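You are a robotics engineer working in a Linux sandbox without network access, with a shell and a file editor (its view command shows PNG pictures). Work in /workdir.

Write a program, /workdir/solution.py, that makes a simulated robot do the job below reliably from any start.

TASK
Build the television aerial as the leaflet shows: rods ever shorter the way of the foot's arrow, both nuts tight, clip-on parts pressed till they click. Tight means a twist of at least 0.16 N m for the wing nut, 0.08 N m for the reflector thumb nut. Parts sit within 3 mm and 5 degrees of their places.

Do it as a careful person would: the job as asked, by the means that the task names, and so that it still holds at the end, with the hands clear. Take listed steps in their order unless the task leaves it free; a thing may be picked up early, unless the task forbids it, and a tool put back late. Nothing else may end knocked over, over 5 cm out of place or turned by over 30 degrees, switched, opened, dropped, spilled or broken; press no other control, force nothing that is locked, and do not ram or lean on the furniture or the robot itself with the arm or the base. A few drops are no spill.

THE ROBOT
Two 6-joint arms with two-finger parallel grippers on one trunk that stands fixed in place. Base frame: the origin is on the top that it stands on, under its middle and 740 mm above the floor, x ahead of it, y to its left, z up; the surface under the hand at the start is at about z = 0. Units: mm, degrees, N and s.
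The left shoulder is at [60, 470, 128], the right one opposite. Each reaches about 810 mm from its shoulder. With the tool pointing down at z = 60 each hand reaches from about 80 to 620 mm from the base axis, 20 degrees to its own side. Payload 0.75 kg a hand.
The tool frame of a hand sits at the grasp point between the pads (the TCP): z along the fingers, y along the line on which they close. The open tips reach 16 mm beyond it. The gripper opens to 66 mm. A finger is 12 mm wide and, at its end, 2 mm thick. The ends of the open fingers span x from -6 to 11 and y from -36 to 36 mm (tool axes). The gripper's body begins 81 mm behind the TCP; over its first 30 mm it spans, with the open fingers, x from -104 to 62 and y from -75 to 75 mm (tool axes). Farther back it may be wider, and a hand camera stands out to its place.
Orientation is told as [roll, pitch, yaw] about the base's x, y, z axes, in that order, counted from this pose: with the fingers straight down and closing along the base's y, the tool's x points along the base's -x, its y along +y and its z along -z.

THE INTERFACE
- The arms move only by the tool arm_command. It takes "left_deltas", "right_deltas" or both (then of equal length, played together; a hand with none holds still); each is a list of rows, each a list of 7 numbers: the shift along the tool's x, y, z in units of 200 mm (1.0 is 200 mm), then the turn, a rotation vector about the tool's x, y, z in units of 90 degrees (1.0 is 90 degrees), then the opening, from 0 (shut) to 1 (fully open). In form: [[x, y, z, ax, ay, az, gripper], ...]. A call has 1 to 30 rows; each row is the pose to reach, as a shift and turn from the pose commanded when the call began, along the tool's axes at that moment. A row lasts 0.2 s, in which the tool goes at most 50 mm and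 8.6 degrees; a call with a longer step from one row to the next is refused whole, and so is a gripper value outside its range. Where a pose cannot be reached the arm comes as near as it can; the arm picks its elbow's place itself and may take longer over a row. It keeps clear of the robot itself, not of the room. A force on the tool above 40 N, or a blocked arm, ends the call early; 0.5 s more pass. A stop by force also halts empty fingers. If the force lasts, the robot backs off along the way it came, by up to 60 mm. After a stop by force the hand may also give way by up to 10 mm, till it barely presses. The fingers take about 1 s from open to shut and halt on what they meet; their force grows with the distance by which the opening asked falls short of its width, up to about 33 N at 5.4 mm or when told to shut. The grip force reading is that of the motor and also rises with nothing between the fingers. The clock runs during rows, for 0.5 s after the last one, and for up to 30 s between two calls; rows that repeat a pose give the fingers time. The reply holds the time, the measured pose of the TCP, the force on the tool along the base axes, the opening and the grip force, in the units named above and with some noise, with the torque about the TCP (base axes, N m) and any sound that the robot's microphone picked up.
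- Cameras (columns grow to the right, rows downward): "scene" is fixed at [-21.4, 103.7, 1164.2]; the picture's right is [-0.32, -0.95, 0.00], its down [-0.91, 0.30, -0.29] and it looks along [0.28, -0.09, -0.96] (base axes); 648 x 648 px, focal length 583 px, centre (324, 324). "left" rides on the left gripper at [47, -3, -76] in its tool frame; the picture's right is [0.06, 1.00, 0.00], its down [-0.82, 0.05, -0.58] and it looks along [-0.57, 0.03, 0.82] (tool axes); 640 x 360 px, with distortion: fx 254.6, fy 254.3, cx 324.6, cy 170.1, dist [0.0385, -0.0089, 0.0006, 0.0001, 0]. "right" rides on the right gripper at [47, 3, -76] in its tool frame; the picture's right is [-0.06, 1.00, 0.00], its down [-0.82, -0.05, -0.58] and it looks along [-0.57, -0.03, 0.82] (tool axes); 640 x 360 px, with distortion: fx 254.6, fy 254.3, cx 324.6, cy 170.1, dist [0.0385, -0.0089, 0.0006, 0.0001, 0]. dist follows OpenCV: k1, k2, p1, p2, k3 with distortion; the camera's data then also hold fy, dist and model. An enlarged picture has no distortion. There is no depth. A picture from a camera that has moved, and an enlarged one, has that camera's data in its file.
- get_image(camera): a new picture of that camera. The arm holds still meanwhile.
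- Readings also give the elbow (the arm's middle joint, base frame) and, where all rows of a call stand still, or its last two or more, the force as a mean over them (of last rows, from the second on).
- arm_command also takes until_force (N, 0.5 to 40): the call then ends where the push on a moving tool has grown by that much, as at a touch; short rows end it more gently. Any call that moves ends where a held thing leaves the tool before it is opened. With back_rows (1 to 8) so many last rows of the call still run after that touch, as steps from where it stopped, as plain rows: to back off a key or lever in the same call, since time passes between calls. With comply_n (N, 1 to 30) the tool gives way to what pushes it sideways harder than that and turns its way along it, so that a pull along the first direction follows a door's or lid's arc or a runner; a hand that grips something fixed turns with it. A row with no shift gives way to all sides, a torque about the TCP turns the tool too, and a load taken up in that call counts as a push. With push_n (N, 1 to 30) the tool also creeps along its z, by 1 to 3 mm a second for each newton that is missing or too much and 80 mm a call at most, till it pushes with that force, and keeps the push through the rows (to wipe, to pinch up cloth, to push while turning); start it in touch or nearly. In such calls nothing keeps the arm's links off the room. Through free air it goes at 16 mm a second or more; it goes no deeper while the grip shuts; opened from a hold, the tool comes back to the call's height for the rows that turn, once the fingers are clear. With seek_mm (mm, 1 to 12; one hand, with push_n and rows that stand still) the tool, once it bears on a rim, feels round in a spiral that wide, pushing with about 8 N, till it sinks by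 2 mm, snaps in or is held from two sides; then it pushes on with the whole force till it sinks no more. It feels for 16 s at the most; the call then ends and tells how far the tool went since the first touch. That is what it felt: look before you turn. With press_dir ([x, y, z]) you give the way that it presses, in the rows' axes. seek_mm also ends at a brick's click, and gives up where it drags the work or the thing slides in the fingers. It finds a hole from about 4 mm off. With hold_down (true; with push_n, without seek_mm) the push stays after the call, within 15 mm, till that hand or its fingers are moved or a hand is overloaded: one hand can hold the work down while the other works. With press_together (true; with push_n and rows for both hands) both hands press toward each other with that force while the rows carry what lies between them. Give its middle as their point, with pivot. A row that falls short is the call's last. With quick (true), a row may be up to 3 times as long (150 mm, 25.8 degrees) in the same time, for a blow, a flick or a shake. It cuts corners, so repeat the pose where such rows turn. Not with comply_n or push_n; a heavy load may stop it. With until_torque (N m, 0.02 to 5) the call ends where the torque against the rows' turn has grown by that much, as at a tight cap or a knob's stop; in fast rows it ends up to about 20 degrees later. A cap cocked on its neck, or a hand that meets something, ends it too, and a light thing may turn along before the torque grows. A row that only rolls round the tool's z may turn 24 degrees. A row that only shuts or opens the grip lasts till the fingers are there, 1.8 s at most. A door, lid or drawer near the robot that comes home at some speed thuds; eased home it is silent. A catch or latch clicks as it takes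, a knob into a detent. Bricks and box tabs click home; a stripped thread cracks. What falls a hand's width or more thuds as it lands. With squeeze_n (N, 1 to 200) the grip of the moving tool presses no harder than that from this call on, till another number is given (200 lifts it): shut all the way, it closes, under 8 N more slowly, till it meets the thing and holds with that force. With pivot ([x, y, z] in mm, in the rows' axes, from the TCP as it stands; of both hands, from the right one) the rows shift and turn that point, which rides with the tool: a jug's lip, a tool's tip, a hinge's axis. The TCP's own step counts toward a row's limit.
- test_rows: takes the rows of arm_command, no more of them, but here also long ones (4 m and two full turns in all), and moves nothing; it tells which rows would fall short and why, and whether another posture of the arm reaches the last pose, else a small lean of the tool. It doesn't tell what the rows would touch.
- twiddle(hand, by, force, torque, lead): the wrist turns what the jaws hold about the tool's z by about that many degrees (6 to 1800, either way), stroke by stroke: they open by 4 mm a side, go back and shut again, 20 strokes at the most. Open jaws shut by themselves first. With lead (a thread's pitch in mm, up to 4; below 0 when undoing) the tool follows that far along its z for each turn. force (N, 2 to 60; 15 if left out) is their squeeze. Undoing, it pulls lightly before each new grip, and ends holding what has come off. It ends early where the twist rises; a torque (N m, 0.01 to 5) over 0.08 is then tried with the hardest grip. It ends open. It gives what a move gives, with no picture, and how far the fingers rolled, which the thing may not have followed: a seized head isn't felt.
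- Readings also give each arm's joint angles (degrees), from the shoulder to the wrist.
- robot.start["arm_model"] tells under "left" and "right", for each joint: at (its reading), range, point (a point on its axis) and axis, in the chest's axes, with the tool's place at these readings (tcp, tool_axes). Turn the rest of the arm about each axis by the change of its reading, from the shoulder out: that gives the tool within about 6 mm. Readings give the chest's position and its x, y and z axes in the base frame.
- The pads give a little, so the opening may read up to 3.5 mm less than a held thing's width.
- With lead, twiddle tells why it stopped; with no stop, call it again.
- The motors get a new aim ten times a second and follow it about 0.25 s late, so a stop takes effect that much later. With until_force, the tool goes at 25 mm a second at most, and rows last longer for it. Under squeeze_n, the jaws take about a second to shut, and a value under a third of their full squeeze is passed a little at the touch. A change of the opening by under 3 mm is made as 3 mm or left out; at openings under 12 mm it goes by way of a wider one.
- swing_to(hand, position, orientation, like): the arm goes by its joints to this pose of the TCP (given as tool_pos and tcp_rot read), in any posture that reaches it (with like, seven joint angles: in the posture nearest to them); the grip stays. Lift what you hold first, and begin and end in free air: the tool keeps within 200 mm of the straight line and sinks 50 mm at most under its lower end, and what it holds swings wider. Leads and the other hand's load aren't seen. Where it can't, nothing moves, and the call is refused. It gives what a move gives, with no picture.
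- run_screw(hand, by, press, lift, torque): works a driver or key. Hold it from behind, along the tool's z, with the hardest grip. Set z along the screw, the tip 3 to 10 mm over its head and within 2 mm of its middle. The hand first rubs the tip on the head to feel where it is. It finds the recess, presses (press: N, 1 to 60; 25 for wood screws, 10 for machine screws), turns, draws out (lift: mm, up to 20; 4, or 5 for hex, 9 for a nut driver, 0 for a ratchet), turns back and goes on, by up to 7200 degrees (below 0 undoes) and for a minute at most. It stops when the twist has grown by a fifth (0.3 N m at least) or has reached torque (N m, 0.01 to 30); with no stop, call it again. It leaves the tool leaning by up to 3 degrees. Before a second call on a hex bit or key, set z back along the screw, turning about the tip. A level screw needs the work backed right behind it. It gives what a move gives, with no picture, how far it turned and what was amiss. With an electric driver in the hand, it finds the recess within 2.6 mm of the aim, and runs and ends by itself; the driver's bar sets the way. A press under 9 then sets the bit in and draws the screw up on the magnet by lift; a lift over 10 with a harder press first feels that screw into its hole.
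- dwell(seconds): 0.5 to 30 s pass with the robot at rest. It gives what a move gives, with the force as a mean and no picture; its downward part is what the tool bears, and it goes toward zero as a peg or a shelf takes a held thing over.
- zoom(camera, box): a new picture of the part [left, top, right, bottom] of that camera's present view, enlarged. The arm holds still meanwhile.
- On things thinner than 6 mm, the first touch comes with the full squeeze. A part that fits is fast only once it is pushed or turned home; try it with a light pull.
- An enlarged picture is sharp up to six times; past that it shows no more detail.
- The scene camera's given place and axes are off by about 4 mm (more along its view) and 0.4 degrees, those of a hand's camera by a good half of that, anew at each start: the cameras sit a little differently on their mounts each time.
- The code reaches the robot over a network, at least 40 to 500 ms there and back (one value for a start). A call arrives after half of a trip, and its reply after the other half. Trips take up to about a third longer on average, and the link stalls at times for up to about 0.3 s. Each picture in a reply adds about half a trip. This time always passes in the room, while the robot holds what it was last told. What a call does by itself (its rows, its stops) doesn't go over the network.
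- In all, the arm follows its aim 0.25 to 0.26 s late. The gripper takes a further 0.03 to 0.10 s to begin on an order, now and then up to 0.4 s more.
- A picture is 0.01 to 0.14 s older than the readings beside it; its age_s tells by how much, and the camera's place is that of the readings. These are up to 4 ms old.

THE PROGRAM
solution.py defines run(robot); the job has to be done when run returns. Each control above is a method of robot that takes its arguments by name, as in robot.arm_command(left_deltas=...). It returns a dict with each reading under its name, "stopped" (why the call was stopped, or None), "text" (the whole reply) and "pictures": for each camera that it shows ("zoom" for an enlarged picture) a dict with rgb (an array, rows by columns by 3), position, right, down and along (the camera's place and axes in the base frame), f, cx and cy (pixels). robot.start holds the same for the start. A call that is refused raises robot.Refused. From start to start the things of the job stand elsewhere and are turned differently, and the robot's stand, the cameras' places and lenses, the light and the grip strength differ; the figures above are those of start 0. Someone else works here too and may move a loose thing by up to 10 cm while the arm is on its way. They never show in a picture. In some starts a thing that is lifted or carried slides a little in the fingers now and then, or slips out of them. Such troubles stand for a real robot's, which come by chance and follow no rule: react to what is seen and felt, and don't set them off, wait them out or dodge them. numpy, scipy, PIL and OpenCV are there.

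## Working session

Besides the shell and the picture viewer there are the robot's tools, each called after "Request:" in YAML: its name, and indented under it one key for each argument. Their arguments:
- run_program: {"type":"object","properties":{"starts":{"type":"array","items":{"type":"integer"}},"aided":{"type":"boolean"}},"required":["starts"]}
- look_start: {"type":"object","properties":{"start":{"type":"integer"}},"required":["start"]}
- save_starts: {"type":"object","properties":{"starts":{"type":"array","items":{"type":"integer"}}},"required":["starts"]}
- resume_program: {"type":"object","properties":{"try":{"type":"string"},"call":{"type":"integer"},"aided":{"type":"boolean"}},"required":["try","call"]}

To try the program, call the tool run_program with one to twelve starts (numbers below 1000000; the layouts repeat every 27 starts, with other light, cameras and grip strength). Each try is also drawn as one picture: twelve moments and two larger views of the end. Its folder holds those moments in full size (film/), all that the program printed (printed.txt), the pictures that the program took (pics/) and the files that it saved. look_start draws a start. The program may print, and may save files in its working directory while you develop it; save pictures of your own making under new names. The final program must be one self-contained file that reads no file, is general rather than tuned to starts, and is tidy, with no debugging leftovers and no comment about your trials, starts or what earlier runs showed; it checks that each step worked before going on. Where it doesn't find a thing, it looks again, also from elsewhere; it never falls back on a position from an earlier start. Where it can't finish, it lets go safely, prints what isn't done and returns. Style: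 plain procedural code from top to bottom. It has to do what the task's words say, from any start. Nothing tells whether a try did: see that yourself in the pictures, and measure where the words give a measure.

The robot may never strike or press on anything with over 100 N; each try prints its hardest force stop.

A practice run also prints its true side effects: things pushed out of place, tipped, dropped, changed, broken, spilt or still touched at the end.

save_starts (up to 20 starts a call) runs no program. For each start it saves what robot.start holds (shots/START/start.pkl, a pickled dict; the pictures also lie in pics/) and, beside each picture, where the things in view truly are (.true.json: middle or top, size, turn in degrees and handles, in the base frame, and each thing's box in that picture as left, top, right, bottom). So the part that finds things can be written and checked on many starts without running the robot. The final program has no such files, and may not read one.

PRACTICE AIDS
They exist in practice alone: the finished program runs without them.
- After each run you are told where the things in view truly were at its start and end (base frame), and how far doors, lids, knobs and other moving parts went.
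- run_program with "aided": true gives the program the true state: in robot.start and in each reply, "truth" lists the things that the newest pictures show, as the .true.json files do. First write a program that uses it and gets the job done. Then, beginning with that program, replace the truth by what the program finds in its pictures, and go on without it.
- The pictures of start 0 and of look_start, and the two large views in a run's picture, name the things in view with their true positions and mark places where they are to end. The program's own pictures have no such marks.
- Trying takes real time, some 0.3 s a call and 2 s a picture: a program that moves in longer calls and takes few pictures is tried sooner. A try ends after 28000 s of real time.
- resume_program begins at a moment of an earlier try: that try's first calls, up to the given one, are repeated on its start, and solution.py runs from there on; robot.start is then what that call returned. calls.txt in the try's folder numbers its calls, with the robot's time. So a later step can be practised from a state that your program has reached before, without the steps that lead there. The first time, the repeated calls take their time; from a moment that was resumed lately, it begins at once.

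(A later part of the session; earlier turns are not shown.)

```bash
cd /workdir; cat src/80_plan.py src/85_measure.py
```

```text
# ---------------------------------------------------------------- planning how a part is taken, turned and brought

STAND_OFF = 45.0                   # how far back along its fingers a hand begins and ends a grasp
LEANS = np.arange(0, 360, 10)
ALL_ROUND = [rot(EZ, angle) @ EX for angle in range(0, 180, 30)]
# A pinch: the point between the pads, the way they close, the width there, how far the tips reach past the point,
# and the most that the hand may lean when the part is fitted in this hold.
PINCHES = {"mast": [((0, 0, 60), EX, 20, 6, 60), ((0, 0, 45), EX, 20, 6, 60), ((0, 0, 60), EY, 20, 6, -1),
                    ((0, 0, 97), EY, 22, 4, 30)],
           "boom": [((0, 0, -4.5), EY, 15, 3.5, 30)] + [((x, 0, -7.5), EZ, 15, 4, 95) for x in (-75, 64)],
           "clamp": [((0, 0, -2), EY, 22, 3.5, 30), ((0, 0, -1), EX, 30, 3, -1)],
           "wing nut": [((0, 0, 5.5), EY, 13.8, 3.5, 0), ((0, 0, 12), EX, 36, 3, -1)],
           "reflector": [((-34, 0, 78), EX, 12, 8, 20), ((-34, 0, 63), EY, 14.6, 4, 60), ((-10, 0, -3), EY, 22, 4, 40)],
           "thumb nut": [((0, 0, 9.5), axis, 16.1, 3, 30) for axis in ALL_ROUND],
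           "dipole": [((0, 0, 17), EX, 38, 6, 30), ((0, 0, 19.5), EY, 44, 3, -1)],
           "balun": [((0, 0, 22), axis, 9.4, 4, 30) for axis in ALL_ROUND],
           "lid": [((0, 0, -2), EX, 43.1, 3.5, 30), ((0, 0, -2), EY, 49.1, 3.5, 30)],
           "cap": [((0, 0, 9.5), axis, 16, 4, 30) for axis in ALL_ROUND],
           **{colour: [((0, 0, 6.5), EX, 14, 4.5, 20)] + [((x, 0, -5), EY, 21.9, 2.5, -1) for x in (-4, 4)] for colour in RODS}}
# The ways in which a part may be put down, and by how many degrees it may be off them when it is let go.
RESTS = {"mast": ([ON_SIDE, ON_SIDE.T], 0), "boom": ([UPRIGHT], 0), "clamp": ([UPRIGHT, ON_SIDE, ON_SIDE.T, ON_END], 10),
         "wing nut": ([UPRIGHT, ON_SIDE], 20), "reflector": ([UPRIGHT], 0), "thumb nut": ([UPRIGHT, ON_SIDE], 10),
         "dipole": ([UPRIGHT], 0), "balun": ([UPRIGHT], 20), "lid": ([UPRIGHT, ON_SIDE], 0), "cap": ([UPRIGHT, ON_SIDE], 20),
         **{colour: ([UPRIGHT, ON_END, ON_END.T], 10) for colour in RODS}}
HOLDS = {}   # name -> all the ways to hold that part


def holds_of(name):
    """Every pinch at every lean and either way round, for each hand; "T" is the tool's pose in the part's frame."""
    if name not in HOLDS:
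        part, holds = [body_at(np.eye(4), SHAPES[name])], []
        for (point, axis, width, bite, most), sign, lean in itertools.product(PINCHES[name], (1, -1), LEANS):
            along = rot(axis, lean) @ (EY if axis[2] else -EZ)
            T = frame(point, sign * axis, along) @ pose(bite * EZ - PAD)
            clear = all(clearance(finger_bodies(T @ pose(-back * EZ), width + 5), part, 1) >= 1 for back in (0, 8, 20))
            holds.append({"T": T, "point": np.array(point, float), "width": width,
                          "clear": clear and clearance([body_at(T, PALM)], part, 4) >= 4,
                          "fits": -along[2] >= np.cos(np.radians(max(most, 0) + 1)) and most >= 0})
        HOLDS[name] = [dict(hold, hand=hand) for hand in HANDS for hold in holds]
    return HOLDS[name]


def reach_costs(name, poses):
    """For each pose of the part and each hold, how awkward that is; infinite out of reach or too near the bench."""
    holds = holds_of(name)
    costs = np.full((len(poses), len(holds)), np.inf)
    tips = np.vstack([apply(b["T"], b["shape"]["corners"]) for b in finger_bodies(np.eye(4), 20, FINGERTIPS)])
    for hand in HANDS:
        index = np.array([i for i, hold in enumerate(holds) if hold["clear"] and hold["hand"] == hand])
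        tools = poses[:, None] @ np.array([holds[i]["T"] for i in index])
        rows, columns = np.nonzero(tools[..., 2, 2] < 0.1)
        tools = tools[rows, columns]
        room = np.minimum(*(joint_room(joints_for(hand, pose(rise * EZ) @ tools @ pose(-back * EZ)))
                            for rise, back in ((0, 0), (10, STAND_OFF))))
        palm, tip = ((tools[:, 2, :3] @ corners.T).min(1) + tools[:, 2, 3] for corners in (PALM["corners"], tips))
        cost = 1.2 * np.arccos(np.minimum(-tools[:, 2, 2], 1)) + 0.15 * np.maximum(12 - room, 0) + 0.1 * np.maximum(25 - palm, 0)
        good = (room > 0.5) & (palm > 5) & (tip > support_height(apply(np.eye(4), poses[rows, :3, 3])) - 8)
        costs[rows[good], index[columns[good]]] = cost[good]
    return costs


def finger_room(name, T, hold, obstacles):
    """How far each finger can stand off the part at T while the hand comes and goes; None if it cannot."""
    tool, part = T @ hold["T"], [body_at(T, SHAPES[name])]
    for room in (6, 4, 2.5):
        width = hold["width"] + 2 * room
        if (hand_fits(hold["hand"], tool, hold["width"], obstacles, 0.6, 5)
                and all(hand_fits(hold["hand"], tool @ pose(-back * EZ), width, obstacles, 0.6 + back / 10, 5)
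                        for back in (0, 10, 25, STAND_OFF))
                and clearance(finger_bodies(tool, width), part, 1) >= 1):
            return room if guard_allows(hold["hand"], tool, STAND_OFF) else None
    return None


def lifts_free(name, T, obstacles):
    """Whether the part at T can go straight up."""
    above = [body for body in obstacles if body is not WORLD["board"] and body is not WORLD["tray"]]
    return all(clearance([body_at(shifted(T, rise * EZ), SHAPES[name])], above, 0) >= 0 for rise in (4, 8, 12, 17, 23, 30, 40))


def free_spots(name):
    """Spots of the bench with much room round them: two for both hands and two on each side."""
    grid = np.array([(x, y, 0.0) for x in range(110, 481, 15) for y in range(-510, 511, 15)])
    ring = 22 * np.array([rot(EZ, angle) @ EX for angle in range(0, 360, 45)])
    heights = support_height((grid[:, None] + ring).reshape(-1, 3)).reshape(len(grid), -1)
    grid[:, 2] = heights[:, 0]
    points = np.vstack([apply(b["T"], b["shape"]["probes"]) for b in standing(name) + robot_stands()])
    points = points[(points[:, 2] > 10) & (points[:, 2] < 250)]
    room = np.minimum(cKDTree(points[:, :2]).query(grid[:, :2])[0], 130) * (np.ptp(heights, axis=1) < 1)
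    reach = np.array([np.linalg.norm((grid - SHOULDER[hand])[:, :2], axis=1) for hand in HANDS])
    spots = []
    for worth in (room - np.maximum(reach.max(0) - 490, 0), *(room - 0.4 * np.abs(r - 380) for r in reach)):
        for _ in range(2):
            spots.append(grid[np.argmax(worth)])
            worth[np.linalg.norm(grid - spots[-1], axis=1) < 70] = -np.inf
    return spots


def bench_poses(name, rests):
    """Poses in which the part can be put down on free spots."""
    shape, poses = SHAPES[name], []
    for spot, rest, yaw in itertools.product(free_spots(name), rests, range(0, 360, 30)):
        R = rot(EZ, yaw) @ rest
        T = pose(spot - R @ (shape["centre"] * [1, 1, 1] if name != "reflector" else [-15, 0, 0]), R)
        T[2, 3] += spot[2] - lowest(body_at(T, shape))
        poses.append(T)
    return poses


def lies_free(name, T, obstacles):
    """Whether the part can be put down at T, clear of all else and on one level."""
    points = apply(T, SHAPES[name]["probes"])
    low = points[points[:, 2] < points[:, 2].min() + 12]
    return (np.ptp(support_height(low)) < 1 and lifts_free(name, T, obstacles)
            and clearance([body_at(shifted(T, 12 * EZ), SHAPES[name])], obstacles, 10) >= 10)


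def best_legs(costs, first_goal, slack):
    """The cheapest way from pose 0 to a goal, as legs (from pose, hold, to pose, hold that the hand stands as there)."""
    to_go = np.where(np.arange(len(costs)) >= first_goal, 0.0, np.inf)
    holds, rounds = np.arange(costs.shape[1]), []
    for _ in range(4):
        options = costs + to_go[:, None]
        options[0] = np.inf
        ends, value, stands = options.argmin(0), options.min(0), holds.copy()
        on_bench = options[:first_goal].argmin(0), options[:first_goal].min(0)
        for steps in range(-slack // 10, slack // 10 + 1):
            other = holds - holds % len(LEANS) + (holds + steps) % len(LEANS)
            better = on_bench[1][other] + 0.25 * steps ** 2 < value
            ends[better], stands[better] = on_bench[0][other][better], other[better]
            value[better] = on_bench[1][other][better] + 0.25 * steps ** 2
        totals = costs[:first_goal] + value
        to_go = np.r_[totals.min(1) + 3, to_go[first_goal:]]
        rounds.append((totals.argmin(1), ends, stands))
    legs, at = [], 0
    while np.isfinite(to_go[0]) and at < first_goal:
        best, ends, stands = rounds.pop()
        legs.append((at, best[at], ends[best[at]], stands[best[at]]))
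        at = legs[-1][2]
    return legs


def plan(name, goals, fitting, obstacles, shunned=()):
    """The first leg of the best way to bring the part to one of the goals, by way of the bench if need be; or None."""
    holds, (rests, slack) = holds_of(name), RESTS[name]
    for between_poses in ([], None):
        poses = np.array([WORLD[name]["T"], *(bench_poses(name, rests) if between_poses is None else []), *goals])
        costs, first_goal, rooms = reach_costs(name, poses), len(poses) - len(goals), {}
        costs[0, list(shunned)] += 2
        if fitting:
            costs[first_goal:] = np.where([hold["fits"] for hold in holds], 2 * costs[first_goal:], np.inf)
        while legs := best_legs(costs, first_goal, slack):
            stops = [stop for leg in legs for stop in (leg[:2], leg[2:]) if stop not in rooms]
            if not stops:
                at, hold, to, stands = legs[0]
                return {"name": name, "index": hold, "hold": holds[hold], "room": rooms[at, hold], "last": len(legs) == 1,
                        "to": poses[to], "stands": holds[stands], "room there": rooms[to, stands], "legs": len(legs)}
            at, hold = stops[0]
            if at > 0 and not (fitting and at >= first_goal) and not lies_free(name, poses[at], obstacles):
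                costs[at] = np.inf
                continue
            rooms[at, hold] = finger_room(name, poses[at], holds[hold], obstacles)
            costs[at, hold] += {6: 0, 4: 0.3, 2.5: 1, None: np.inf}[rooms[at, hold]]
    return None


def place_of(name, turn=0):
    parent, place = STEPS[name][:2]
    return WORLD[parent]["T"] @ pose(place, rot(EZ, turn))


def places_of(name):
    return [place_of(name, turn) for turn in range(0, 360, STEPS[name][2])]


# ---------------------------------------------------------------- measuring from close by

FITTED = ["foot"]   # what has been built so far; each of its parts knows its "seat" on the one under it


def shows(view, body):
    local = apply(inv(view["camera"]["T"]), middle(body))
    off = np.abs(project(view, local) - view["size"] / 2) - view["size"] / 2
    return local[2] < body["shape"]["radius"] or off.max() * local[2] < 1.3 * body["shape"]["radius"] * view["f"]


def observe(views, loose=None, search=0.0):
    """Corrects the hands' poses, their grips and the aerial's pose by the views, and that of one loose part."""
    cameras = {view["camera"]["hand"]: view["camera"] for view in views}
    bodies = [body for body in WORLD.values() if any(shows(view, body) for view in views)]
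    held, nodes, ties, before = [arm["held"] for arm in ARM.values()], [], [], []
    for hand, camera in cameras.items():
        arm = ARM[hand]
        nodes.append(camera)
        ties.append(tie(None, camera, 1.5, 0.4, modelled_pose(hand, arm["q"], arm["model"]) @ arm["mount"]))
        if arm["held"]:
            pads = {"T": camera["T"] @ inv(arm["mount"]) @ pose(PAD)}
            nodes += [pads, WORLD[arm["held"]]]
            ties += [tie(camera, pads, (2, 0.5, 2), (2, 6, 2)), tie(pads, nodes[-1], 0.01, 0.01)]
    for name, body in WORLD.items():
        if name == loose:
            ties.append(resting_tie(name))
        elif name == "foot":
            ties.append(tie(None, body, (1.5, 1.5, 0.02), (0.02, 0.02, 1)))
        elif name in FITTED:
            play = 1.0 if name == "mast" else 0.4
            ties.append(tie(WORLD[STEPS[name][0]], body, play, 1.5 * play, body["seat"]))
        elif name not in held and any(body is b for b in bodies):
            ties.append(tie(None, body, 0.8, min(2, 50 / body["shape"]["radius"])))
            before.append((body, body["T"]))
        else:
            continue
        nodes.append(body)
    fit(views, bodies, nodes, ties, WORLD.values(), search, rounds=(12, 7, 4, 3), most=500)
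    for body, T in before:
        body["T"] = T
    for hand, camera in cameras.items():
        arm = ARM[hand]
        tool = camera["T"] @ inv(arm["mount"])
        arm["trim"] = tool @ inv(modelled_pose(hand, arm["q"], arm["model"]))
        if arm["held"]:
            arm["grip"] = inv(tool) @ WORLD[arm["held"]]["T"]
        update_pose(hand)


def resting_tie(name):
    """A part that lies nearly flat on one level lies quite flat there."""
    body = WORLD[name]
    T, upward = body["T"], np.argmax(np.abs(body["T"][2, :3]))
    axis, points = T[:3, upward] * np.sign(T[2, upward]), apply(T, body["shape"]["probes"])
    ground = support_height(points[points[:, 2] < points[:, 2].min() + 9])
    if name == "mast" or axis[2] < np.cos(np.radians(8 if body["shape"]["radius"] < 60 else 2)) or np.ptp(ground) > 1:
        return rest_tie(body)
    flat = pose(middle(body), rot(np.cross(axis, EZ), np.degrees(np.arccos(min(axis[2], 1))))) @ pose(-middle(body)) @ T
    rise = ground[0] - lowest(body_at(flat, body["shape"]))
    up = np.arange(3) == upward
    return tie(None, body, np.where(up, 0.4, 6), np.where(up, 10, 0.5), shifted(flat, rise * EZ)) if abs(rise) < 3 else rest_tie(body)


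def part_views(camera, body):
    """Enlarged views that cover the part, and last a wide one."""
    shape = body["shape"]
    length = shape["high"] - shape["low"]
    count = int(length.max() / 110) + 1
    steps = (np.arange(count) - (count - 1) / 2)[:, None] * np.eye(3)[np.argmax(length)] * length.max() / count
    size = np.linalg.norm(length) + 25 if count == 1 else 130
    aims = [aim for aim in apply(body["T"], shape["centre"] + steps) if unit(apply(inv(camera["T"]), aim))[2] > 0.62]
    return [hand_view(camera, aim, size) for aim in aims] + [hand_view(camera, middle(body), max(260, 2.3 * shape["radius"]))]


def like_before(name, T, before):
    """Of the poses in which the part looks as at T, the nearest to the one before; a round one has its x axis level."""
    turn = 180 if name == "wing nut" else STEPS[name][2] if name in STEPS else 360
    if name in ROUND:
        x = np.cross(T[:3, 2], EZ) if abs(T[2, 2]) < 0.9 else before[:3, 0]
        T = frame(T[:3, 3], np.cross(T[:3, 2], x), T[:3, 2])
    return min((T @ pose(R=rot(EZ, angle)) for angle in range(0, 360, max(turn, 180))), key=lambda twin: gap(twin, before)[1])


def inspect(name):
    """Looks from close by at where a loose part is thought to lie. Tells whether it is there."""
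    body, known = WORLD[name], standing(name)
    aim, far = middle(body), 170 + 0.45 * body["shape"]["radius"]
    for hand in sorted(HANDS, key=lambda hand: np.linalg.norm(aim - SHOULDER[hand])):
        if ARM[hand]["held"] or not go_and_look(hand, aim, (far, far + 50), (65, 50)):
            continue
        views = part_views(hand_camera(hand), body)
        whole = views[0] if len(views) == 2 else views[-1]
        found = recognise([whole], name, [(whole, apply(body["T"], LOOKS[name][1]))], known, also=[body["T"]])
        if found["score"] < 0.9:
            del WORLD[name]
            look_for([dict(views[-1], area=(aim - 170, aim + 170))], [name])
            return False
        WORLD[name] = found
        observe(views, name)
        if name == "boom":
            found["T"] = best_twin(views[:-1], found, known)
        found["T"] = like_before(name, found["T"], body["T"])
        return True
    raise Trouble(f"no camera gets a look at the {name}")


def search(name):
    """Looks for a part all over the bench: with the fixed camera, and then with the hands'."""
    for hand in HANDS:
        rest(hand)
    look_for([dict(scene_view(), area=(BENCH.min(0), BENCH.max(0)))], [name])
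    aims = [np.array([x, y, 10.0]) for x in (60, 230, 400) for y in range(-680, 600, 170)]
    while aims and name not in WORLD:
        aim = aims.pop(0)
        hand = "left" if aim[1] > 0 else "right"
        if go_and_look(hand, aim, (250, 320), (75, 55)):
            look_for([dict(hand_view(hand_camera(hand), aim, 260), area=(aim - 200, aim + 200))], [name])


def locate(name):
    """Makes sure of how a loose part lies now."""
    for _ in range(8):
        if name not in WORLD:
            search(name)
        if name not in WORLD:
            break
        place = middle(WORLD[name])
        if inspect(name):
            return
        REJECTED.append((name, place))
    raise Trouble(f"the {name} is not to be found")


def station(hand, aim, subjects, coming=()):
    """Takes the free hand to where its camera sees the subjects round the aim well, and from aside of the other one."""
    obstacles = [*WORLD.values(), *fixtures(), *arm_bodies(OTHER[hand]), *coming]
    screens = [*WORLD.values(), *arm_bodies(OTHER[hand])]
    other = unit((ARM[OTHER[hand]]["T"] @ ARM[OTHER[hand]]["mount"])[:3, 3] * [1, 1, 0] - aim * [1, 1, 0])
    groups = [apply(body["T"], body["shape"]["probes"]) for body in subjects]
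    groups = [points[np.argsort(np.linalg.norm(points - aim, axis=1))[:90:2]] for points in groups]
    worth, ranked = {}, []
    for order, T in enumerate(viewpoints(hand, aim, (180, 230, 290), (15, 28, 42))):
        eye = (T @ ARM[hand]["mount"])[:3, 3]
        key = tuple(np.round(eye))
        if key not in worth:
            seen = min(in_sight(eye, points, screens).mean() for points in groups)
            aside = 1 - (unit((eye - aim) * [1, 1, 0]) @ other) ** 2
            worth[key] = (0.05 + seen) * (0.4 + aside) * (1.4 - unit(eye - aim)[2]) / (100 + np.linalg.norm(eye - aim))
        ranked.append((worth[key] / (1 + order / 1000), T))
    set_fingers(hand, FULL_WIDTH)
    for _, T in sorted(ranked, key=lambda entry: -entry[0])[:150]:
        if hand_fits(hand, T, FULL_WIDTH, obstacles, 25, 25) and find_route(hand, ARM[hand]["goal"], joints_for(hand, T)):
            travel(hand, T)
            return
    raise Trouble(f"the {hand} camera has no place to watch from")


def close_look(aim, size=60, hands=HANDS, search=0.0):
    cameras = [hand_camera(hand) for hand in hands]
    observe([hand_view(camera, aim, zoomed) for camera in cameras for zoomed in (size, 3.5 * size)], search=search)
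```

```bash
cd /workdir; cat src/88_handle.py exp/harness.py exp/t6.py; cat dims.json
```

```text
# ---------------------------------------------------------------- taking, putting down and fitting

def pad_point(hand):
    return apply(ARM[hand]["T"], PAD)


def check_grip(hand):
    """Raises Trouble, and forgets the part, if the fingers are no longer as far apart as it is wide."""
    arm = ARM[hand]
    if not -4.5 < arm["width"] - arm["hold"]["width"] < 3:
        raise Trouble(f"the {arm['held']} is not in the fingers")


def pick_up(leg):
    name, hold = leg["name"], leg["hold"]
    hand, body = hold["hand"], WORLD[leg["name"]]
    arm, opening = ARM[hand], hold["width"] + 2 * leg["room"]
    above = body["T"] @ hold["T"] @ pose(-STAND_OFF * EZ)
    set_fingers(hand, FULL_WIDTH if hand_fits(hand, above, FULL_WIDTH, standing() + fixtures(), 8) else opening)
    travel(hand, above)
    before = body["T"]
    observe(part_views(hand_camera(hand), body), name, search=4)
    if body["matched"] < 0.55 or gap(before, body["T"])[0] > 10:
        body["T"] = before
        raise Trouble(f"the {name} does not lie as it did")
    body["T"] = like_before(name, body["T"], before)
    set_fingers(hand, opening)
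    tool = body["T"] @ hold["T"]
    settle(hand, tool @ pose(-16 * EZ), (2.0, 1.5, 4.0))
    settle(hand, tool, (1.5, 1.5, 1.1), free=False)
    set_fingers(hand, 0)
    arm.update(held=name, hold=hold, grip=inv(hold["T"]))
    check_grip(hand)
    move(hand, shifted(tool, 40 * EZ), 4.0)
    check_grip(hand)
    camera = hand_camera(hand)
    observe([hand_view(camera, pad_point(hand), size) for size in (60, 220)], search=3)


def let_go(hand, room):
    """Opens the fingers and draws the hand back along them."""
    arm = ARM[hand]
    arm["held"] = None
    set_fingers(hand, arm["hold"]["width"] + 2 * room)
    move(hand, arm["T"] @ pose(-STAND_OFF * EZ), 5.0)


def put_down(leg):
    name, hand = leg["name"], leg["hold"]["hand"]
    arm, shape = ARM[hand], SHAPES[name]
    tool = leg["to"] @ leg["stands"]["T"]
    tool = shifted(tool, EZ * (lowest(body_at(leg["to"], shape)) - lowest(body_at(tool @ arm["grip"], shape))))
    travel(hand, shifted(tool, 35 * EZ))
    check_grip(hand)
    move(hand, shifted(tool, -1.5 * EZ), 2.5, free=False)
    let_go(hand, leg["room there"])
    WORLD[name]["T"] = leg["to"]


def over_place(hand, turn, height):
    """The tool's pose that has the held part so high over its place."""
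    arm = ARM[hand]
    return place_of(arm["held"], turn) @ pose(height * EZ) @ inv(arm["grip"])


def offset(name, turn):
    """Where the part is, as seen from its place."""
    return inv(place_of(name, turn)) @ WORLD[name]["T"]


def line_up(hand, turn, height):
    """Brings the held part to stand right over its place, going by both cameras."""
    name = ARM[hand]["held"]
    for attempt in range(4):
        close_look(apply(place_of(name, turn), STEPS[name][3] * EZ), search=4 * (attempt == 0))
        off = offset(name, turn)
        if np.linalg.norm(off[:2, 3]) < 2 and abs(off[2, 3] - height) < 3 and gap(off, np.eye(4))[1] < 2:
            return
        move(hand, over_place(hand, turn, height), 3.0)
        check_grip(hand)


def bring_to_place(leg):
    name, hand = leg["name"], leg["hold"]["hand"]
    parent, _, _, entry = STEPS[name]
    turn = round(np.degrees(rotvec(inv(place_of(name)) @ leg["to"])[2]) / 30) * 30
    travel(hand, over_place(hand, turn, entry + 14))
    check_grip(hand)
    seated = over_place(hand, turn, 0)
    station(OTHER[hand], apply(place_of(name), entry * EZ), [WORLD[name], WORLD[parent]],
            finger_bodies(seated, FULL_WIDTH) + [body_at(seated, PALM)])
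    line_up(hand, turn, entry + 5)
    return turn


# ================= development harness (not part of the final program)
import pickle, time, traceback, os, json, sys, functools
np.set_printoptions(precision=2, suppress=True, linewidth=200)
DEV = {"n": 0, "pic": 0}
LOG = open("log.txt", "w", buffering=1)
def log(*a): print(f"[{DEV['n']}]", *a, file=LOG)
class Proxy:
    def __init__(s, robot): s.r = robot; s.start = robot.start; s.Refused = robot.Refused
    def __getattr__(s, name):
        def call(**k):
            DEV["n"] += 1
            r = getattr(s.r, name)(**k)
            if name not in ("zoom", "get_image"):
                extra = {a: b for a, b in r.items() if not a.startswith(("left_", "right_", "chest", "left joints", "right joints", "every")) and a not in ("text", "pictures", "clock", "truth") and b}
                if extra: log("   !", name, str(extra)[:90 if name == "test_rows" else 600])
                DEV["text"] = r["text"]
            return r
        return call
def checkpoint(label):
    world = {k: {a: b for a, b in v.items() if a != "shape"} for k, v in WORLD.items()}
    pickle.dump(dict(n=DEV["n"], world=world, arm=ARM, scene=SCENE, light=LIGHT, rejected=REJECTED, fitted=FITTED), open(f"ck_{label}.pkl".replace(" ", "_"), "wb"))
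    log("checkpoint", label)
def restore(path, robot):
    d = pickle.load(open(path, "rb")); RIG["robot"] = robot
    WORLD.clear(); WORLD.update({k: dict(v, shape=SHAPES[k]) for k, v in d["world"].items()})
    for h in HANDS: ARM[h].clear(); ARM[h].update(d["arm"][h])
    SCENE.update(d["scene"]); LIGHT.update(d["light"]); REJECTED[:] = d["rejected"]; FITTED[:] = d["fitted"]; DEV["n"] = d["n"]
def drawn(view, bodies):
    im = (255 * (np.clip(view["image"][..., ::-1], 0, 255) / 255.) ** 0.7).astype(np.uint8).copy()
    for b in bodies:
        if shows(view, b):
            for u, v in np.round(outline(view, b, list(WORLD.values()), 1200)[1]).astype(int): im[v, u] = (255, 0, 255)
    return im
def brief(v):
    if isinstance(v, np.ndarray) and v.shape == (4, 4): return f"T{v[:3,3].round(1)}"
    if isinstance(v, dict): return f"leg({v['name']},{v['hold']['hand']},w{v['hold']['width']},room {v['room']},legs {v['legs']})" if "legs" in v else "{..}"
    if isinstance(v, (list, tuple)) and len(v) and isinstance(v[0], (dict, np.ndarray)): return f"[{len(v)}]"
    return str(np.round(v, 2) if isinstance(v, (float, np.ndarray)) else v)
def traced(name):
    f = globals()[name]
    def g(*a, **k):
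        log(">", name, *map(brief, a), *(f"{x}={brief(y)}" for x, y in k.items()))
        try: r = f(*a, **k)
        except Trouble as e: log("<", name, "TROUBLE", e); raise
        if r is not None: log("<", name, brief(r))
        return r
    globals()[name] = g
_observe = observe
def observe(views, loose=None, search=0.0):
    for b in WORLD.values(): b["seen"] = 0
    old = {k: b["T"] for k, b in WORLD.items()}; tools = {h: ARM[h]["T"] for h in HANDS}; grips = {h: ARM[h].get("grip") for h in HANDS}
    _observe(views, loose, search)
    hands = sorted({v["camera"]["hand"] for v in views})
    log("  observe", " ".join(f"{h} d{ARM[h]['T'][:3,3]-tools[h][:3,3]}/{gap(tools[h],ARM[h]['T'])[1]:.1f}" for h in hands),
        " ".join(f"{k}:{b['matched']:.2f}x{b['seen']}" for k, b in WORLD.items() if b["seen"]),
        f"moved {middle(WORLD[loose])-apply(old[loose],SHAPES[loose]['centre'])}/{gap(old[loose],WORLD[loose]['T'])[1]:.1f}" if loose else "")
    for h in hands:
        if ARM[h]["held"]:
            n = ARM[h]["held"]; e = ARM[h]["grip"] @ ARM[h]["hold"]["T"]
            log("     grip", apply(e, PAD) - PAD, np.degrees(rotvec(e)), "width", ARM[h]["width"])
    ims = [cv2.resize(drawn(v, WORLD.values()), (640, 358)) for v in views][:4]
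    ims += [ims[0] * 0] * (len(ims) % 2)
    cv2.imwrite(f"o{DEV['n']:04d}.jpg", np.vstack([np.hstack(ims[i:i + 2]) for i in range(0, len(ims), 2)]))
_settle = settle
def settle(hand, T, within, free=True):
    n = DEV["n"]; r = _settle(hand, T, within, free)
    log("  settle", DEV["n"] - n, "calls, miss", r, f"{gap(T, ARM[hand]['T'])[1]:.1f} bias", ARM[hand]["bias"], "F", ARM[hand]["force"])
    return r
_recognise = recognise
def recognise(views, name, *a, **k):
    r = _recognise(views, name, *a, **k)
    if r and k.get("also"): log("  recognise", name, {x: round(float(r[x]), 2) for x in ("score", "edges", "colour", "shown", "seen")}, "off", np.round(gap(r["T"], k["also"][0]), 1))
    return r
_offset = offset
def offset(name, turn):
    r = _offset(name, turn); log("  offset", name, r[:3, 3], np.degrees(rotvec(r))); return r
def begin(robot):
    robot = Proxy(robot)
    if os.path.exists("/workdir/resume.txt"):
        restore(open("/workdir/resume.txt").read().strip(), robot); return True
    connect(robot); return False
def finish():
    log("cpu", round(time.process_time())); print("calls", DEV["n"], "cpu", round(time.process_time()))
for _n in "inspect search plan pick_up put_down station let_go".split(): traced(_n)
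def state(hand):
    a = ARM[hand]; log("   lag", a["T"][:3, 3] - pose_for(hand, 2 * a["sent"] - command_for(hand, a["sent"]))[:3, 3], "F", a["force"], "M", a["torque"], "w", a["width"])
def fetch(name):
    for i in range(4):
        locate(name)
        leg = plan(name, places_of(name), True, standing(name) + fixtures())
        try: pick_up(leg)
        except Trouble as e:
            if "lie as" not in str(e): raise
            continue
        if leg["last"]: break
        put_down(leg)
    turn = bring_to_place(leg); RIG["leg"] = leg; ARM[leg["hold"]["hand"]]["turn"] = turn; checkpoint("over_" + name)
    return leg["hold"]["hand"], turn
def release(hand, name, turn):
    let_go(hand, 5)
    WORLD[name]["seat"] = pose(STEPS[name][1], rot(EZ, turn)); FITTED.append(name)
    close_look(apply(place_of(name), STEPS[name][3] * EZ)); offset(name, turn)
    if name == "mast" and turn: WORLD[name]["T"] = WORLD[name]["T"] @ pose(R=rot(EZ, 180)); WORLD[name]["seat"] = pose(STEPS[name][1])
    checkpoint(name)
def seek(hand, push, width):
    arm = ARM[hand]; down = -arm["T"][2, :3]
    r = take_readings(RIG["robot"].arm_command(**{hand + "_deltas": [[0] * 6 + [0]] * 3}, push_n=push, seek_mm=width, press_dir=down.tolist()))
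    log(r["text"][:60].replace("\n", " "), r["clock"]); lose_command(hand)
def run(robot):
    try:
        if not begin(robot): survey(); checkpoint("survey")
        hand, turn = fetch("mast")
        move(hand, over_place(hand, turn, -1.5), 2.0, False); offset("mast", turn); state(hand); release(hand, "mast", turn)
        name = "boom"; hand, turn = fetch(name); entry = STEPS[name][3]
        for i in range(10):
            move(hand, over_place(hand, turn, entry - 6), 1.0, False); offset(name, turn); state(hand)
            move(hand, over_place(hand, turn, entry + 4), 2.0)
        close_look(apply(place_of(name), entry * EZ)); offset(name, turn)
        for d in ((0, 0), (1.5, 0), (0, 1.5), (-2, -2), (0, 0)):
            move(hand, shifted(over_place(hand, turn, entry + 1), [*d, 0]), 1.0, False); offset(name, turn); log(RIG["reply"]["clock"])
            seek(hand, 8, 3); offset(name, turn); state(hand)
            close_look(apply(place_of(name), entry * EZ)); offset(name, turn)
            move(hand, shifted(ARM[hand]["T"], EZ * (entry + 10 - offset(name, turn)[2, 3])), 2.0); regain_command(hand); line_up(hand, turn, entry + 5)
    except Exception: traceback.print_exc(); traceback.print_exc(file=LOG)
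    finish()
{"g_x1": 18.23317968282601, "g_y0": 2.654287531438574, "f_x0": -1.3878453772433534, "f_x1": 8.73691577519864, "f_y0": -0.36997141009986945, "f_y1": 0.23832275173887774, "g_x0": -14.903472344666934, "g_y1": 19.674459952760696, "rest_top": 20, "rest_w": 14, "rk0": 240, "rk1": 445, "rky": 45, "dr0": -338, "dr1": -302, "dry": 20, "rr0": -423, "rr1": -367, "mh_x": -255, "mh_y": -111.5, "mh_a": 11, "mh_b": 16.6, "mh_c": 9, "mh_h": 18, "bd_x": 899.4, "bd_y": 339.4, "foot_t": 11.7, "sock_o": 30.6, "sock_i": 22.9, "ar0": 50, "ar1": 80, "ar2": 11, "ar3": 100, "sock_c": 26.2, "p0": -120, "p1": -55, "p2": 44, "p3": 84, "p4": 124, "p5": 164, "p6": 202, "boom_hole": 5.5, "stud": -170, "stud_h": 9.3, "stud_d": 3.8, "peg_h": 2, "peg_d": 3.6, "cl_web": 3, "cl_w": 22, "cl_leg": 8, "ch_in": 15.5, "ch_cw": 1.7, "ch_ch": 1.7, "cl_hole": 5.5, "rf_back": -40, "rf_web": 3.7, "rf_w": 22, "rf_z0": 14, "rf_z1": 47, "rf_z2": 80, "rf_x": -34, "rf_front": 10, "rf_leg": 12, "rf_p0": -40, "rf_p1": -28, "rf_pw": 14.6, "rf_top": 88.5, "rf_hole": 4.4, "rf_d": 5.9, "bl_t": 1.8, "bl_hex": 11.5, "bl_neck": 26.6, "bl_hd": 6.5, "bl_x": 31.2, "bl_y": 37.1, "bl_d": 9.4, "bl_top": 31, "bl_e": 4.2, "bl_cx": 11.7, "bl_c0": 10, "bl_c1": 15.8, "bl_cz": 5.5, "mast_low": 92, "mast_seat": 96, "mast_rim": 102, "mast_w": 22, "mast_in": 15.5, "mast_top": 121, "bolt_d": 4.4, "w0x": 6, "w0z": 1.5, "w1x": 17, "w1z": 8.3, "w2x": 18, "w2z": 16, "w3x": 11, "w3z": 17, "w4x": 5, "w4z": 9, "hub_h": 9, "hub_d": 13.8, "w_hole": 5.6, "wing_t": 3, "rod_z": 8.7, "rod_w": 21.9, "rod_leg": 12, "rod_top": 12.8, "rod_d": 5.7, "th_c": 4, "th_cd": 11, "th_h": 14, "th_d": 16.1, "th_hole": 4.5, "dp_floor": 7, "dp_rim": 24, "dp_z": 11.5, "dp_x": 11, "dp_r": 102, "dp_d": 5.8, "dp_l": 30, "dp_w": 22, "dp_leg": 12, "dp_web": 3.5, "dp_wall":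 3, "ld_top": 2.4, "ld_skirt": 7.4, "ld_x": 43.1, "ld_y": 49.1, "ld_hole": 10.3, "cap_d": 16, "cap_h": 14.9, "cap_top": 17, "cap_e": 11.6, "cap_hole": 10.0}# NOTES (keep up to date)
```

View /workdir/runs/021_start1/o0162.jpg

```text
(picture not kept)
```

```bash
cd /workdir; ls runs/021_start1 runs/021_start1/film | head -80; cat tools/lg.sh; W=170 tools/lg.sh runs/021_start1 117 200 | head -90
```

```text
runs/021_start1:
calls.txt
ck_mast.pkl
ck_over_boom.pkl
ck_over_mast.pkl
ck_survey.pkl
film
film.png
log.txt
o0048.jpg
o0065.jpg
o0072.jpg
o0083.jpg
o0089.jpg
o0097.jpg
o0105.jpg
o0110.jpg
o0117.jpg
o0125.jpg
o0132.jpg
o0139.jpg
o0147.jpg
o0152.jpg
o0157.jpg
o0162.jpg
o0186.jpg
o0192.jpg
o0198.jpg
o0203.jpg
o0209.jpg
o0215.jpg
o0220.jpg
o0225.jpg
o0231.jpg
o0237.jpg
o0242.jpg
o0247.jpg
o0252.jpg
o0259.jpg
o0265.jpg
o0270.jpg
o0275.jpg
o0281.jpg
o0287.jpg
o0292.jpg
o0297.jpg
o0302.jpg
pics
printed.txt
solution.py

runs/021_start1/film:
00_0s.png
01_34s.png
02_58s.png
03_93s.png
04_115s.png
05_145s.png
06_176s.png
07_223s.png
08_269s.png
09_338s.png
10_409s.png
11_517s.png
#!/bin/bash
# lg.sh run from [to]: compact log
awk -v a=${2:-0} -v b=${3:-999999} '{ if (match($0,/^\[[0-9]+\]/)) n=substr($0,2,RLENGTH-2)+0; if (n>=a && n<=b) print }' /workdir/runs/$1/log.txt | grep -v "test_rows" | sed -E 's/(board|leaflet|tray):[0-9.x]+ //g; s/ +/ /g' | cut -c1-${W:-170}awk: fatal: cannot open file `/workdir/runs/runs/021_start1/log.txt' for reading: No such file or directory
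```

```bash
cd /workdir; W=170 tools/lg.sh 021_start1 139 215 | head -90
```

```text
[139] observe left d[ 0.44 2.42 -0.6 ]/1.2 foot:0.98x363 boom:0.97x641 
[139] grip [-0.21 0.17 0.74] [-0.43 -0.02 0.06] width 14.6
[140] > station right [370.92 32.22 159.12] [2] [3]
[147] observe left d[-0.58 -0.08 -1.73]/0.2 right d[-0.38 0.44 1.01]/0.2 foot:0.88x795 dipole:0.90x704 reflector:0.96x629 lid:0.95x343 boom:0.95x1486 balun:0.88x715 cap:0
[147] grip [-0.37 0.18 1.03] [-0.47 -0.05 0.06] width 14.6
[147] offset boom [ 1.64 1.55 39.75] [-0.5 -0.15 -0.18]
[152] observe left d[ 1.28 -0.09 0.21]/0.4 right d[ 1.08 -0.56 0.45]/0.2 foot:0.88x693 dipole:0.89x709 reflector:0.97x623 lid:0.88x354 boom:0.95x1618 balun:0.79x760 cap:0
[152] grip [-0.47 0.17 1.2 ] [-0.27 -0.07 0.07] width 14.6
[152] offset boom [ 0.36 -0.02 23.69] [0.04 0.11 0.05]
[157] observe left d[0.25 0.33 0.11]/0.1 right d[-0.23 0.6 -0.15]/0.0 foot:0.90x720 dipole:0.88x704 reflector:0.98x639 lid:0.98x342 boom:0.94x1558 balun:0.80x736 cap:0.79
[157] grip [-0.52 0.16 1.27] [-0.16 -0.09 0.07] width 14.6
[157] offset boom [ 0.07 -0.29 33.04] [0.18 0.05 0.15]
[162] observe left d[-0.11 -0.38 -0.6 ]/0.4 right d[-0.72 -0.08 -0.18]/0.2 foot:0.80x714 dipole:0.86x712 reflector:0.97x640 lid:0.91x361 boom:0.94x1592 balun:0.81x739 cap
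[162] grip [-0.22 0.12 0.77] [-0.05 0.01 0.06] width 14.6
[162] offset boom [-0.35 0.35 27.62] [-0.17 -0.15 -0.08]
[162] checkpoint over_boom
[163] offset boom [ 1.04 0.12 23.7 ] [ 0.33 -0.42 -0.01]
[163] lag [ 0.03 -0.97 4.57] F [-2.6 3.7 -0.5] M [-0.11 -0.1 0.03] w 14.6
[165] offset boom [ 0.48 0.64 23.6 ] [ 0.43 -0.6 0.32]
[165] lag [ 0.53 -0.38 4.46] F [ 2.5 -4.9 3.4] M [-0.01 0.08 0. ] w 14.6
[167] offset boom [ 0.52 -0.38 23.73] [ 0.33 -0.71 0.33]
[167] lag [-0.48 -0.4 4.58] F [ 4.5 -7.5 8.2] M [0.04 0.07 0. ] w 14.6
[169] offset boom [ 0.47 1.42 23.61] [ 0.34 -0.62 0.11]
[169] lag [ 1.33 -0.38 4.47] F [ 2.2 -5.1 4.3] M [0. 0.06 0. ] w 14.6
[171] offset boom [ 1.1 -0.39 23.52] [ 0.34 -0.63 -0.18]
[171] lag [-0.47 -0.99 4.37] F [ 1.1 -1.9 2.5] M [-0.12 0.01 -0.02] w 14.6
[173] offset boom [ 0.22 -0.61 23.51] [ 0.34 -0.63 -0.17]
[173] lag [-0.69 -0.11 4.36] F [ 4.6 -6.7 6. ] M [ 0.06 0.13 -0.04] w 14.6
[175] offset boom [-0.35 1.08 23.48] [ 0.34 -0.44 -0.2 ]
[175] lag [1.01 0.41 4.35] F [ 0.8 -0.6 2.8] M [0. 0.08 0. ] w 14.6
[177] offset boom [-0.11 -0.01 23.5 ] [ 0.34 -0.53 -0.08]
[177] lag [-0.09 0.2 4.36] F [ 0.7 -2.4 3. ] M [-0.01 0.05 -0.01] w 14.6
[179] offset boom [-0.46 0.39 24.07] [ 0.33 -0.33 -0. ]
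[179] lag [0.31 0.52 4.96] F [-4.1 7.1 -3.3] M [-0.06 -0.13 0.02] w 14.6
[181] offset boom [ 0.17 0.42 23.58] [ 0.43 -0.51 0.11]
[181] lag [ 0.32 -0.09 4.46] F [ 4. -4.9 4.7] M [0.08 0.11 0.05] w 14.6
[186] observe left d[ 0.11 0.19 -0.06]/0.3 right d[0.34 0.24 0.02]/0.1 foot:0.82x719 dipole:0.89x708 reflector:0.96x653 lid:0.97x357 boom:0.93x1581 balun:0.79x740 cap:0.8
[186] grip [-0.44 0.14 1.15] [0.09 0.01 0.07] width 14.6
[186] offset boom [ 0.14 0.89 30.74] [ 0.36 -0. 0.65]
[187] offset boom [ 0.54 -0.45 25.52] [-0.13 0.03 -0.12]
[187] 361.4
[188] ! arm_command {'the left tool went since the first touch': [0.3, -0.4, -0.2]}
[188] clock: 378.9 left_tool_pos: [362.9, 28.3, 165.8] left_tcp_ro 378.9
[188] offset boom [ 2.12 0.92 22.93] [ 1.13 -1.54 -0.63]
[188] lag [ 0. -0.01 -0.11] F [-0.37 0.54 9.13] M [-0.09 -0.12 0.03] w 14.6
[192] observe left d[-0.66 0.03 0.44]/0.2 right d[ 0.17 -0.17 0.13]/0.0 foot:0.86x676 dipole:0.90x706 reflector:0.97x593 lid:0.94x317 boom:0.95x1628 balun:0.75x750 cap:0.
[192] grip [-0.39 0.16 1.05] [-0.08 -0.09 0.04] width 14.6
[192] offset boom [ 0.84 0.21 23.31] [ 1.34 -1.8 -0.55]
[192] offset boom [ 0.84 0.21 23.31] [ 1.34 -1.8 -0.55]
[198] observe left d[ 0.64 -0.41 0.24]/0.3 right d[ 0.37 -0.51 0.09]/0.1 foot:0.86x700 dipole:0.89x713 reflector:0.97x619 lid:0.95x333 boom:0.94x1622 balun:0.81x777 cap:0
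[198] grip [-0.48 0.13 1.2 ] [ 0.13 -0.13 0.06] width 14.6
[198] offset boom [ 1.32 -0.17 24.21] [ 0.2 -0.3 -0.05]
[203] observe left d[-0.61 -0.03 -0.28]/0.1 right d[-0.45 0.32 -0.49]/0.1 foot:0.88x718 dipole:0.89x706 reflector:0.97x624 lid:0.97x263 boom:0.94x1566 balun:0.86x739 cap:
[203] grip [-0.51 0.15 1.27] [ 0.1 -0.13 0.06] width 14.6
[203] offset boom [ 0.2 -0.52 32.83] [ 0.43 -0.22 -0.37]
[204] offset boom [ 0.97 2.73 23.96] [ 0.02 -0.04 -0.14]
[204] 391.4
[205] ! arm_command {'the left tool went since the first touch': [-0.2, 0.5, -0.1]}
[205] clock: 408.9 left_tool_pos: [365.7, 29.4, 166.1] left_tcp_ro 408.9
[205] offset boom [ 1.39 3.32 23.71] [ 1.6 -2.3 1.13]
[205] lag [ 0.01 -0.01 -0.14] F [-0.22 0.26 9.19] M [0.04 0.09 0.02] w 14.6
[209] observe left d[-0.36 0.1 -0.06]/0.2 right d[-0.03 -0.13 0.35]/0.0 foot:0.90x680 dipole:0.90x738 reflector:0.94x667 lid:0.98x361 boom:0.93x1619 balun:0.80x828 cap:0.
[209] grip [-0.44 0.16 1.1 ] [-0. -0.17 0.05] width 14.6
[209] offset boom [ 1.09 3.27 23.74] [ 1.61 -2.37 1.06]
[209] offset boom [ 1.09 3.27 23.74] [ 1.61 -2.37 1.06]
[215] observe left d[0.78 0.17 0.43]/0.1 right d[0.48 0.43 0.07]/0.1 foot:0.93x695 dipole:0.89x698 reflector:0.96x628 lid:0.91x331 boom:0.94x1592 balun:0.80x739 cap:0.79x
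[215] grip [-0.45 0.16 1.13] [ 0.09 -0.11 0.05] width 14.6
[215] offset boom [ 3.35 1.02 29.51] [ 1.43 -1.75 -0.21]
```

View /workdir/runs/021_start1/o0192.jpg

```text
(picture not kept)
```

```bash
cd /workdir; cat tools/dev.py tools/mock.py tools/sheet.py; ls runs/021_start1/pics | sed -n 150,200p; grep -n "" runs/021_start1/calls.txt | sed -n 155,166p | cut -c1-200
```

```text
import sys,os,json,pickle,glob,time
sys.path.insert(0,'/workdir/tools')
from sheet import sheet
DIMS=json.load(open('/workdir/dims.json')) if os.path.exists('/workdir/dims.json') else {}
USED={}
def P(name,v):
    v=DIMS.get(name,v); USED[name]=v; return v
for _f in sorted(glob.glob('/workdir/src/*.py')): exec(compile(open(_f).read(),_f,'exec'))
np.set_printoptions(precision=2,suppress=True,linewidth=200)
def draw(view,bodies,others=(),gamma=0.7,most=1500):
    im=(255*(np.clip(view['image'][...,::-1],0,255)/255.)**gamma).astype(np.uint8).copy()
    for b in bodies:
        i,px,n,d=outline(view,b,list(bodies)+list(others),most)
        for u,v in np.round(px).astype(int): im[v,u]=(255,0,255)
    return im
from dev import *
class Mock:
    """A robot that goes where it is told; pictures are blank."""
    class Refused(Exception): pass
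    def __init__(s,n):
        s.start=pickle.load(open(f'/workdir/shots/{n}/start.pkl','rb')); s.n=0; s.rows=0
        s.T={h:tool_pose(s.start[h+'_tool_pos'],s.start[h+'_tcp_rot']) for h in HANDS}; s.w={h:66. for h in HANDS}
    def reply(s):
        r={'stopped':None,'text':'','pictures':{}}; s.n+=1
        for h in HANDS:
            T=links(h,posture(h,s.T[h])+[0,.55,.5,0,.1,0])[-1]
            r.update({h+'_tool_pos':T[:3,3],h+'_tcp_rot':tool_angles(T),h+'_grip_width':s.w[h],h+'_wrist_force':[0,0,0],h+'_ft_torque':[0,0,0]})
        return r
    def swing_to(s,hand,position,orientation,like): s.T[hand]=tool_pose(position,orientation); return s.reply()
    def arm_command(s,**k):
        for h in HANDS:
            T0=s.T[h]
            for r in k.get(h+'_deltas',[]):
                T=T0@pose(np.array(r[:3])*200,cv2.Rodrigues(np.array(r[3:6])*np.pi/2)[0]); g=gap(T,s.T[h]); s.rows+=1
                assert g[0]<=50 and (g[1]<=8.6 or g[0]<.01 and g[1]<24),g
                s.T[h]=T; s.w[h]=66*r[6]
        return s.reply()
    def zoom(s,camera,box):
        p=dict(s.start['pictures'][camera]); H,W=p['rgb'].shape[:2]; k=W/(box[2]-box[0])
        p.update(rgb=cv2.warpAffine(p['rgb'],np.array([[k,0,(.5-box[0])*k-.5],[0,k,(.5-box[1])*k-.5]]),(W,H)),f=p['f']*k,cx=(p['cx']-box[0])*k,cy=(p['cy']-box[1])*k)
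        return {'pictures':{'zoom':p}}
import sys,os,cv2,numpy as np
def sheet(files,out,cols=3,w=640):
    ims=[]
    for f in files:
        im=cv2.imread(f) if isinstance(f,str) else f
        im=cv2.resize(im,(w,int(im.shape[0]*w/im.shape[1])),interpolation=cv2.INTER_AREA)
        if isinstance(f,str): cv2.putText(im,os.path.basename(f)[:-4],(3,14),0,0.5,(0,255,255),1)
        ims.append(im)
    rows=[]
    for i in range(0,len(ims),cols):
        r=ims[i:i+cols]; h=max(x.shape[0] for x in r)
        R=np.zeros((h,w*cols,3),np.uint8)
        for j,x in enumerate(r): R[:x.shape[0],j*w:(j+1)*w]=x
        rows.append(R)
    cv2.imwrite(out,np.vstack(rows))
if __name__=='__main__':
    sheet(sys.argv[3:],'/workdir/pics/m.png',int(sys.argv[1]),int(sys.argv[2]))
180_zoom.png
181_zoom.json
181_zoom.png
183_zoom.json
183_zoom.png
184_zoom.json
184_zoom.png
185_zoom.json
185_zoom.png
186_zoom.json
186_zoom.png
188_zoom.json
188_zoom.png
189_zoom.json
189_zoom.png
190_zoom.json
190_zoom.png
191_zoom.json
191_zoom.png
216_zoom.json
216_zoom.png
217_zoom.json
217_zoom.png
218_zoom.json
218_zoom.png
219_zoom.json
219_zoom.png
223_zoom.json
223_zoom.png
224_zoom.json
224_zoom.png
225_zoom.json
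225_zoom.png
226_zoom.json
226_zoom.png
229_zoom.json
229_zoom.png
230_zoom.json
230_zoom.png
231_zoom.json
231_zoom.png
232_zoom.json
232_zoom.png
234_zoom.json
234_zoom.png
235_zoom.json
235_zoom.png
236_zoom.json
236_zoom.png
237_zoom.json
237_zoom.png
155:155 295.7 s zoom
156:156 295.9 s zoom
157:157 296.1 s zoom
158:158 298.6 s arm_command
159:159 298.8 s zoom
160:160 299.0 s zoom
161:161 299.2 s zoom
162:162 299.5 s zoom
163:163 303.9 s arm_command
164:164 306.2 s arm_command
165:165 309.7 s arm_command
166:166 311.9 s arm_command
```

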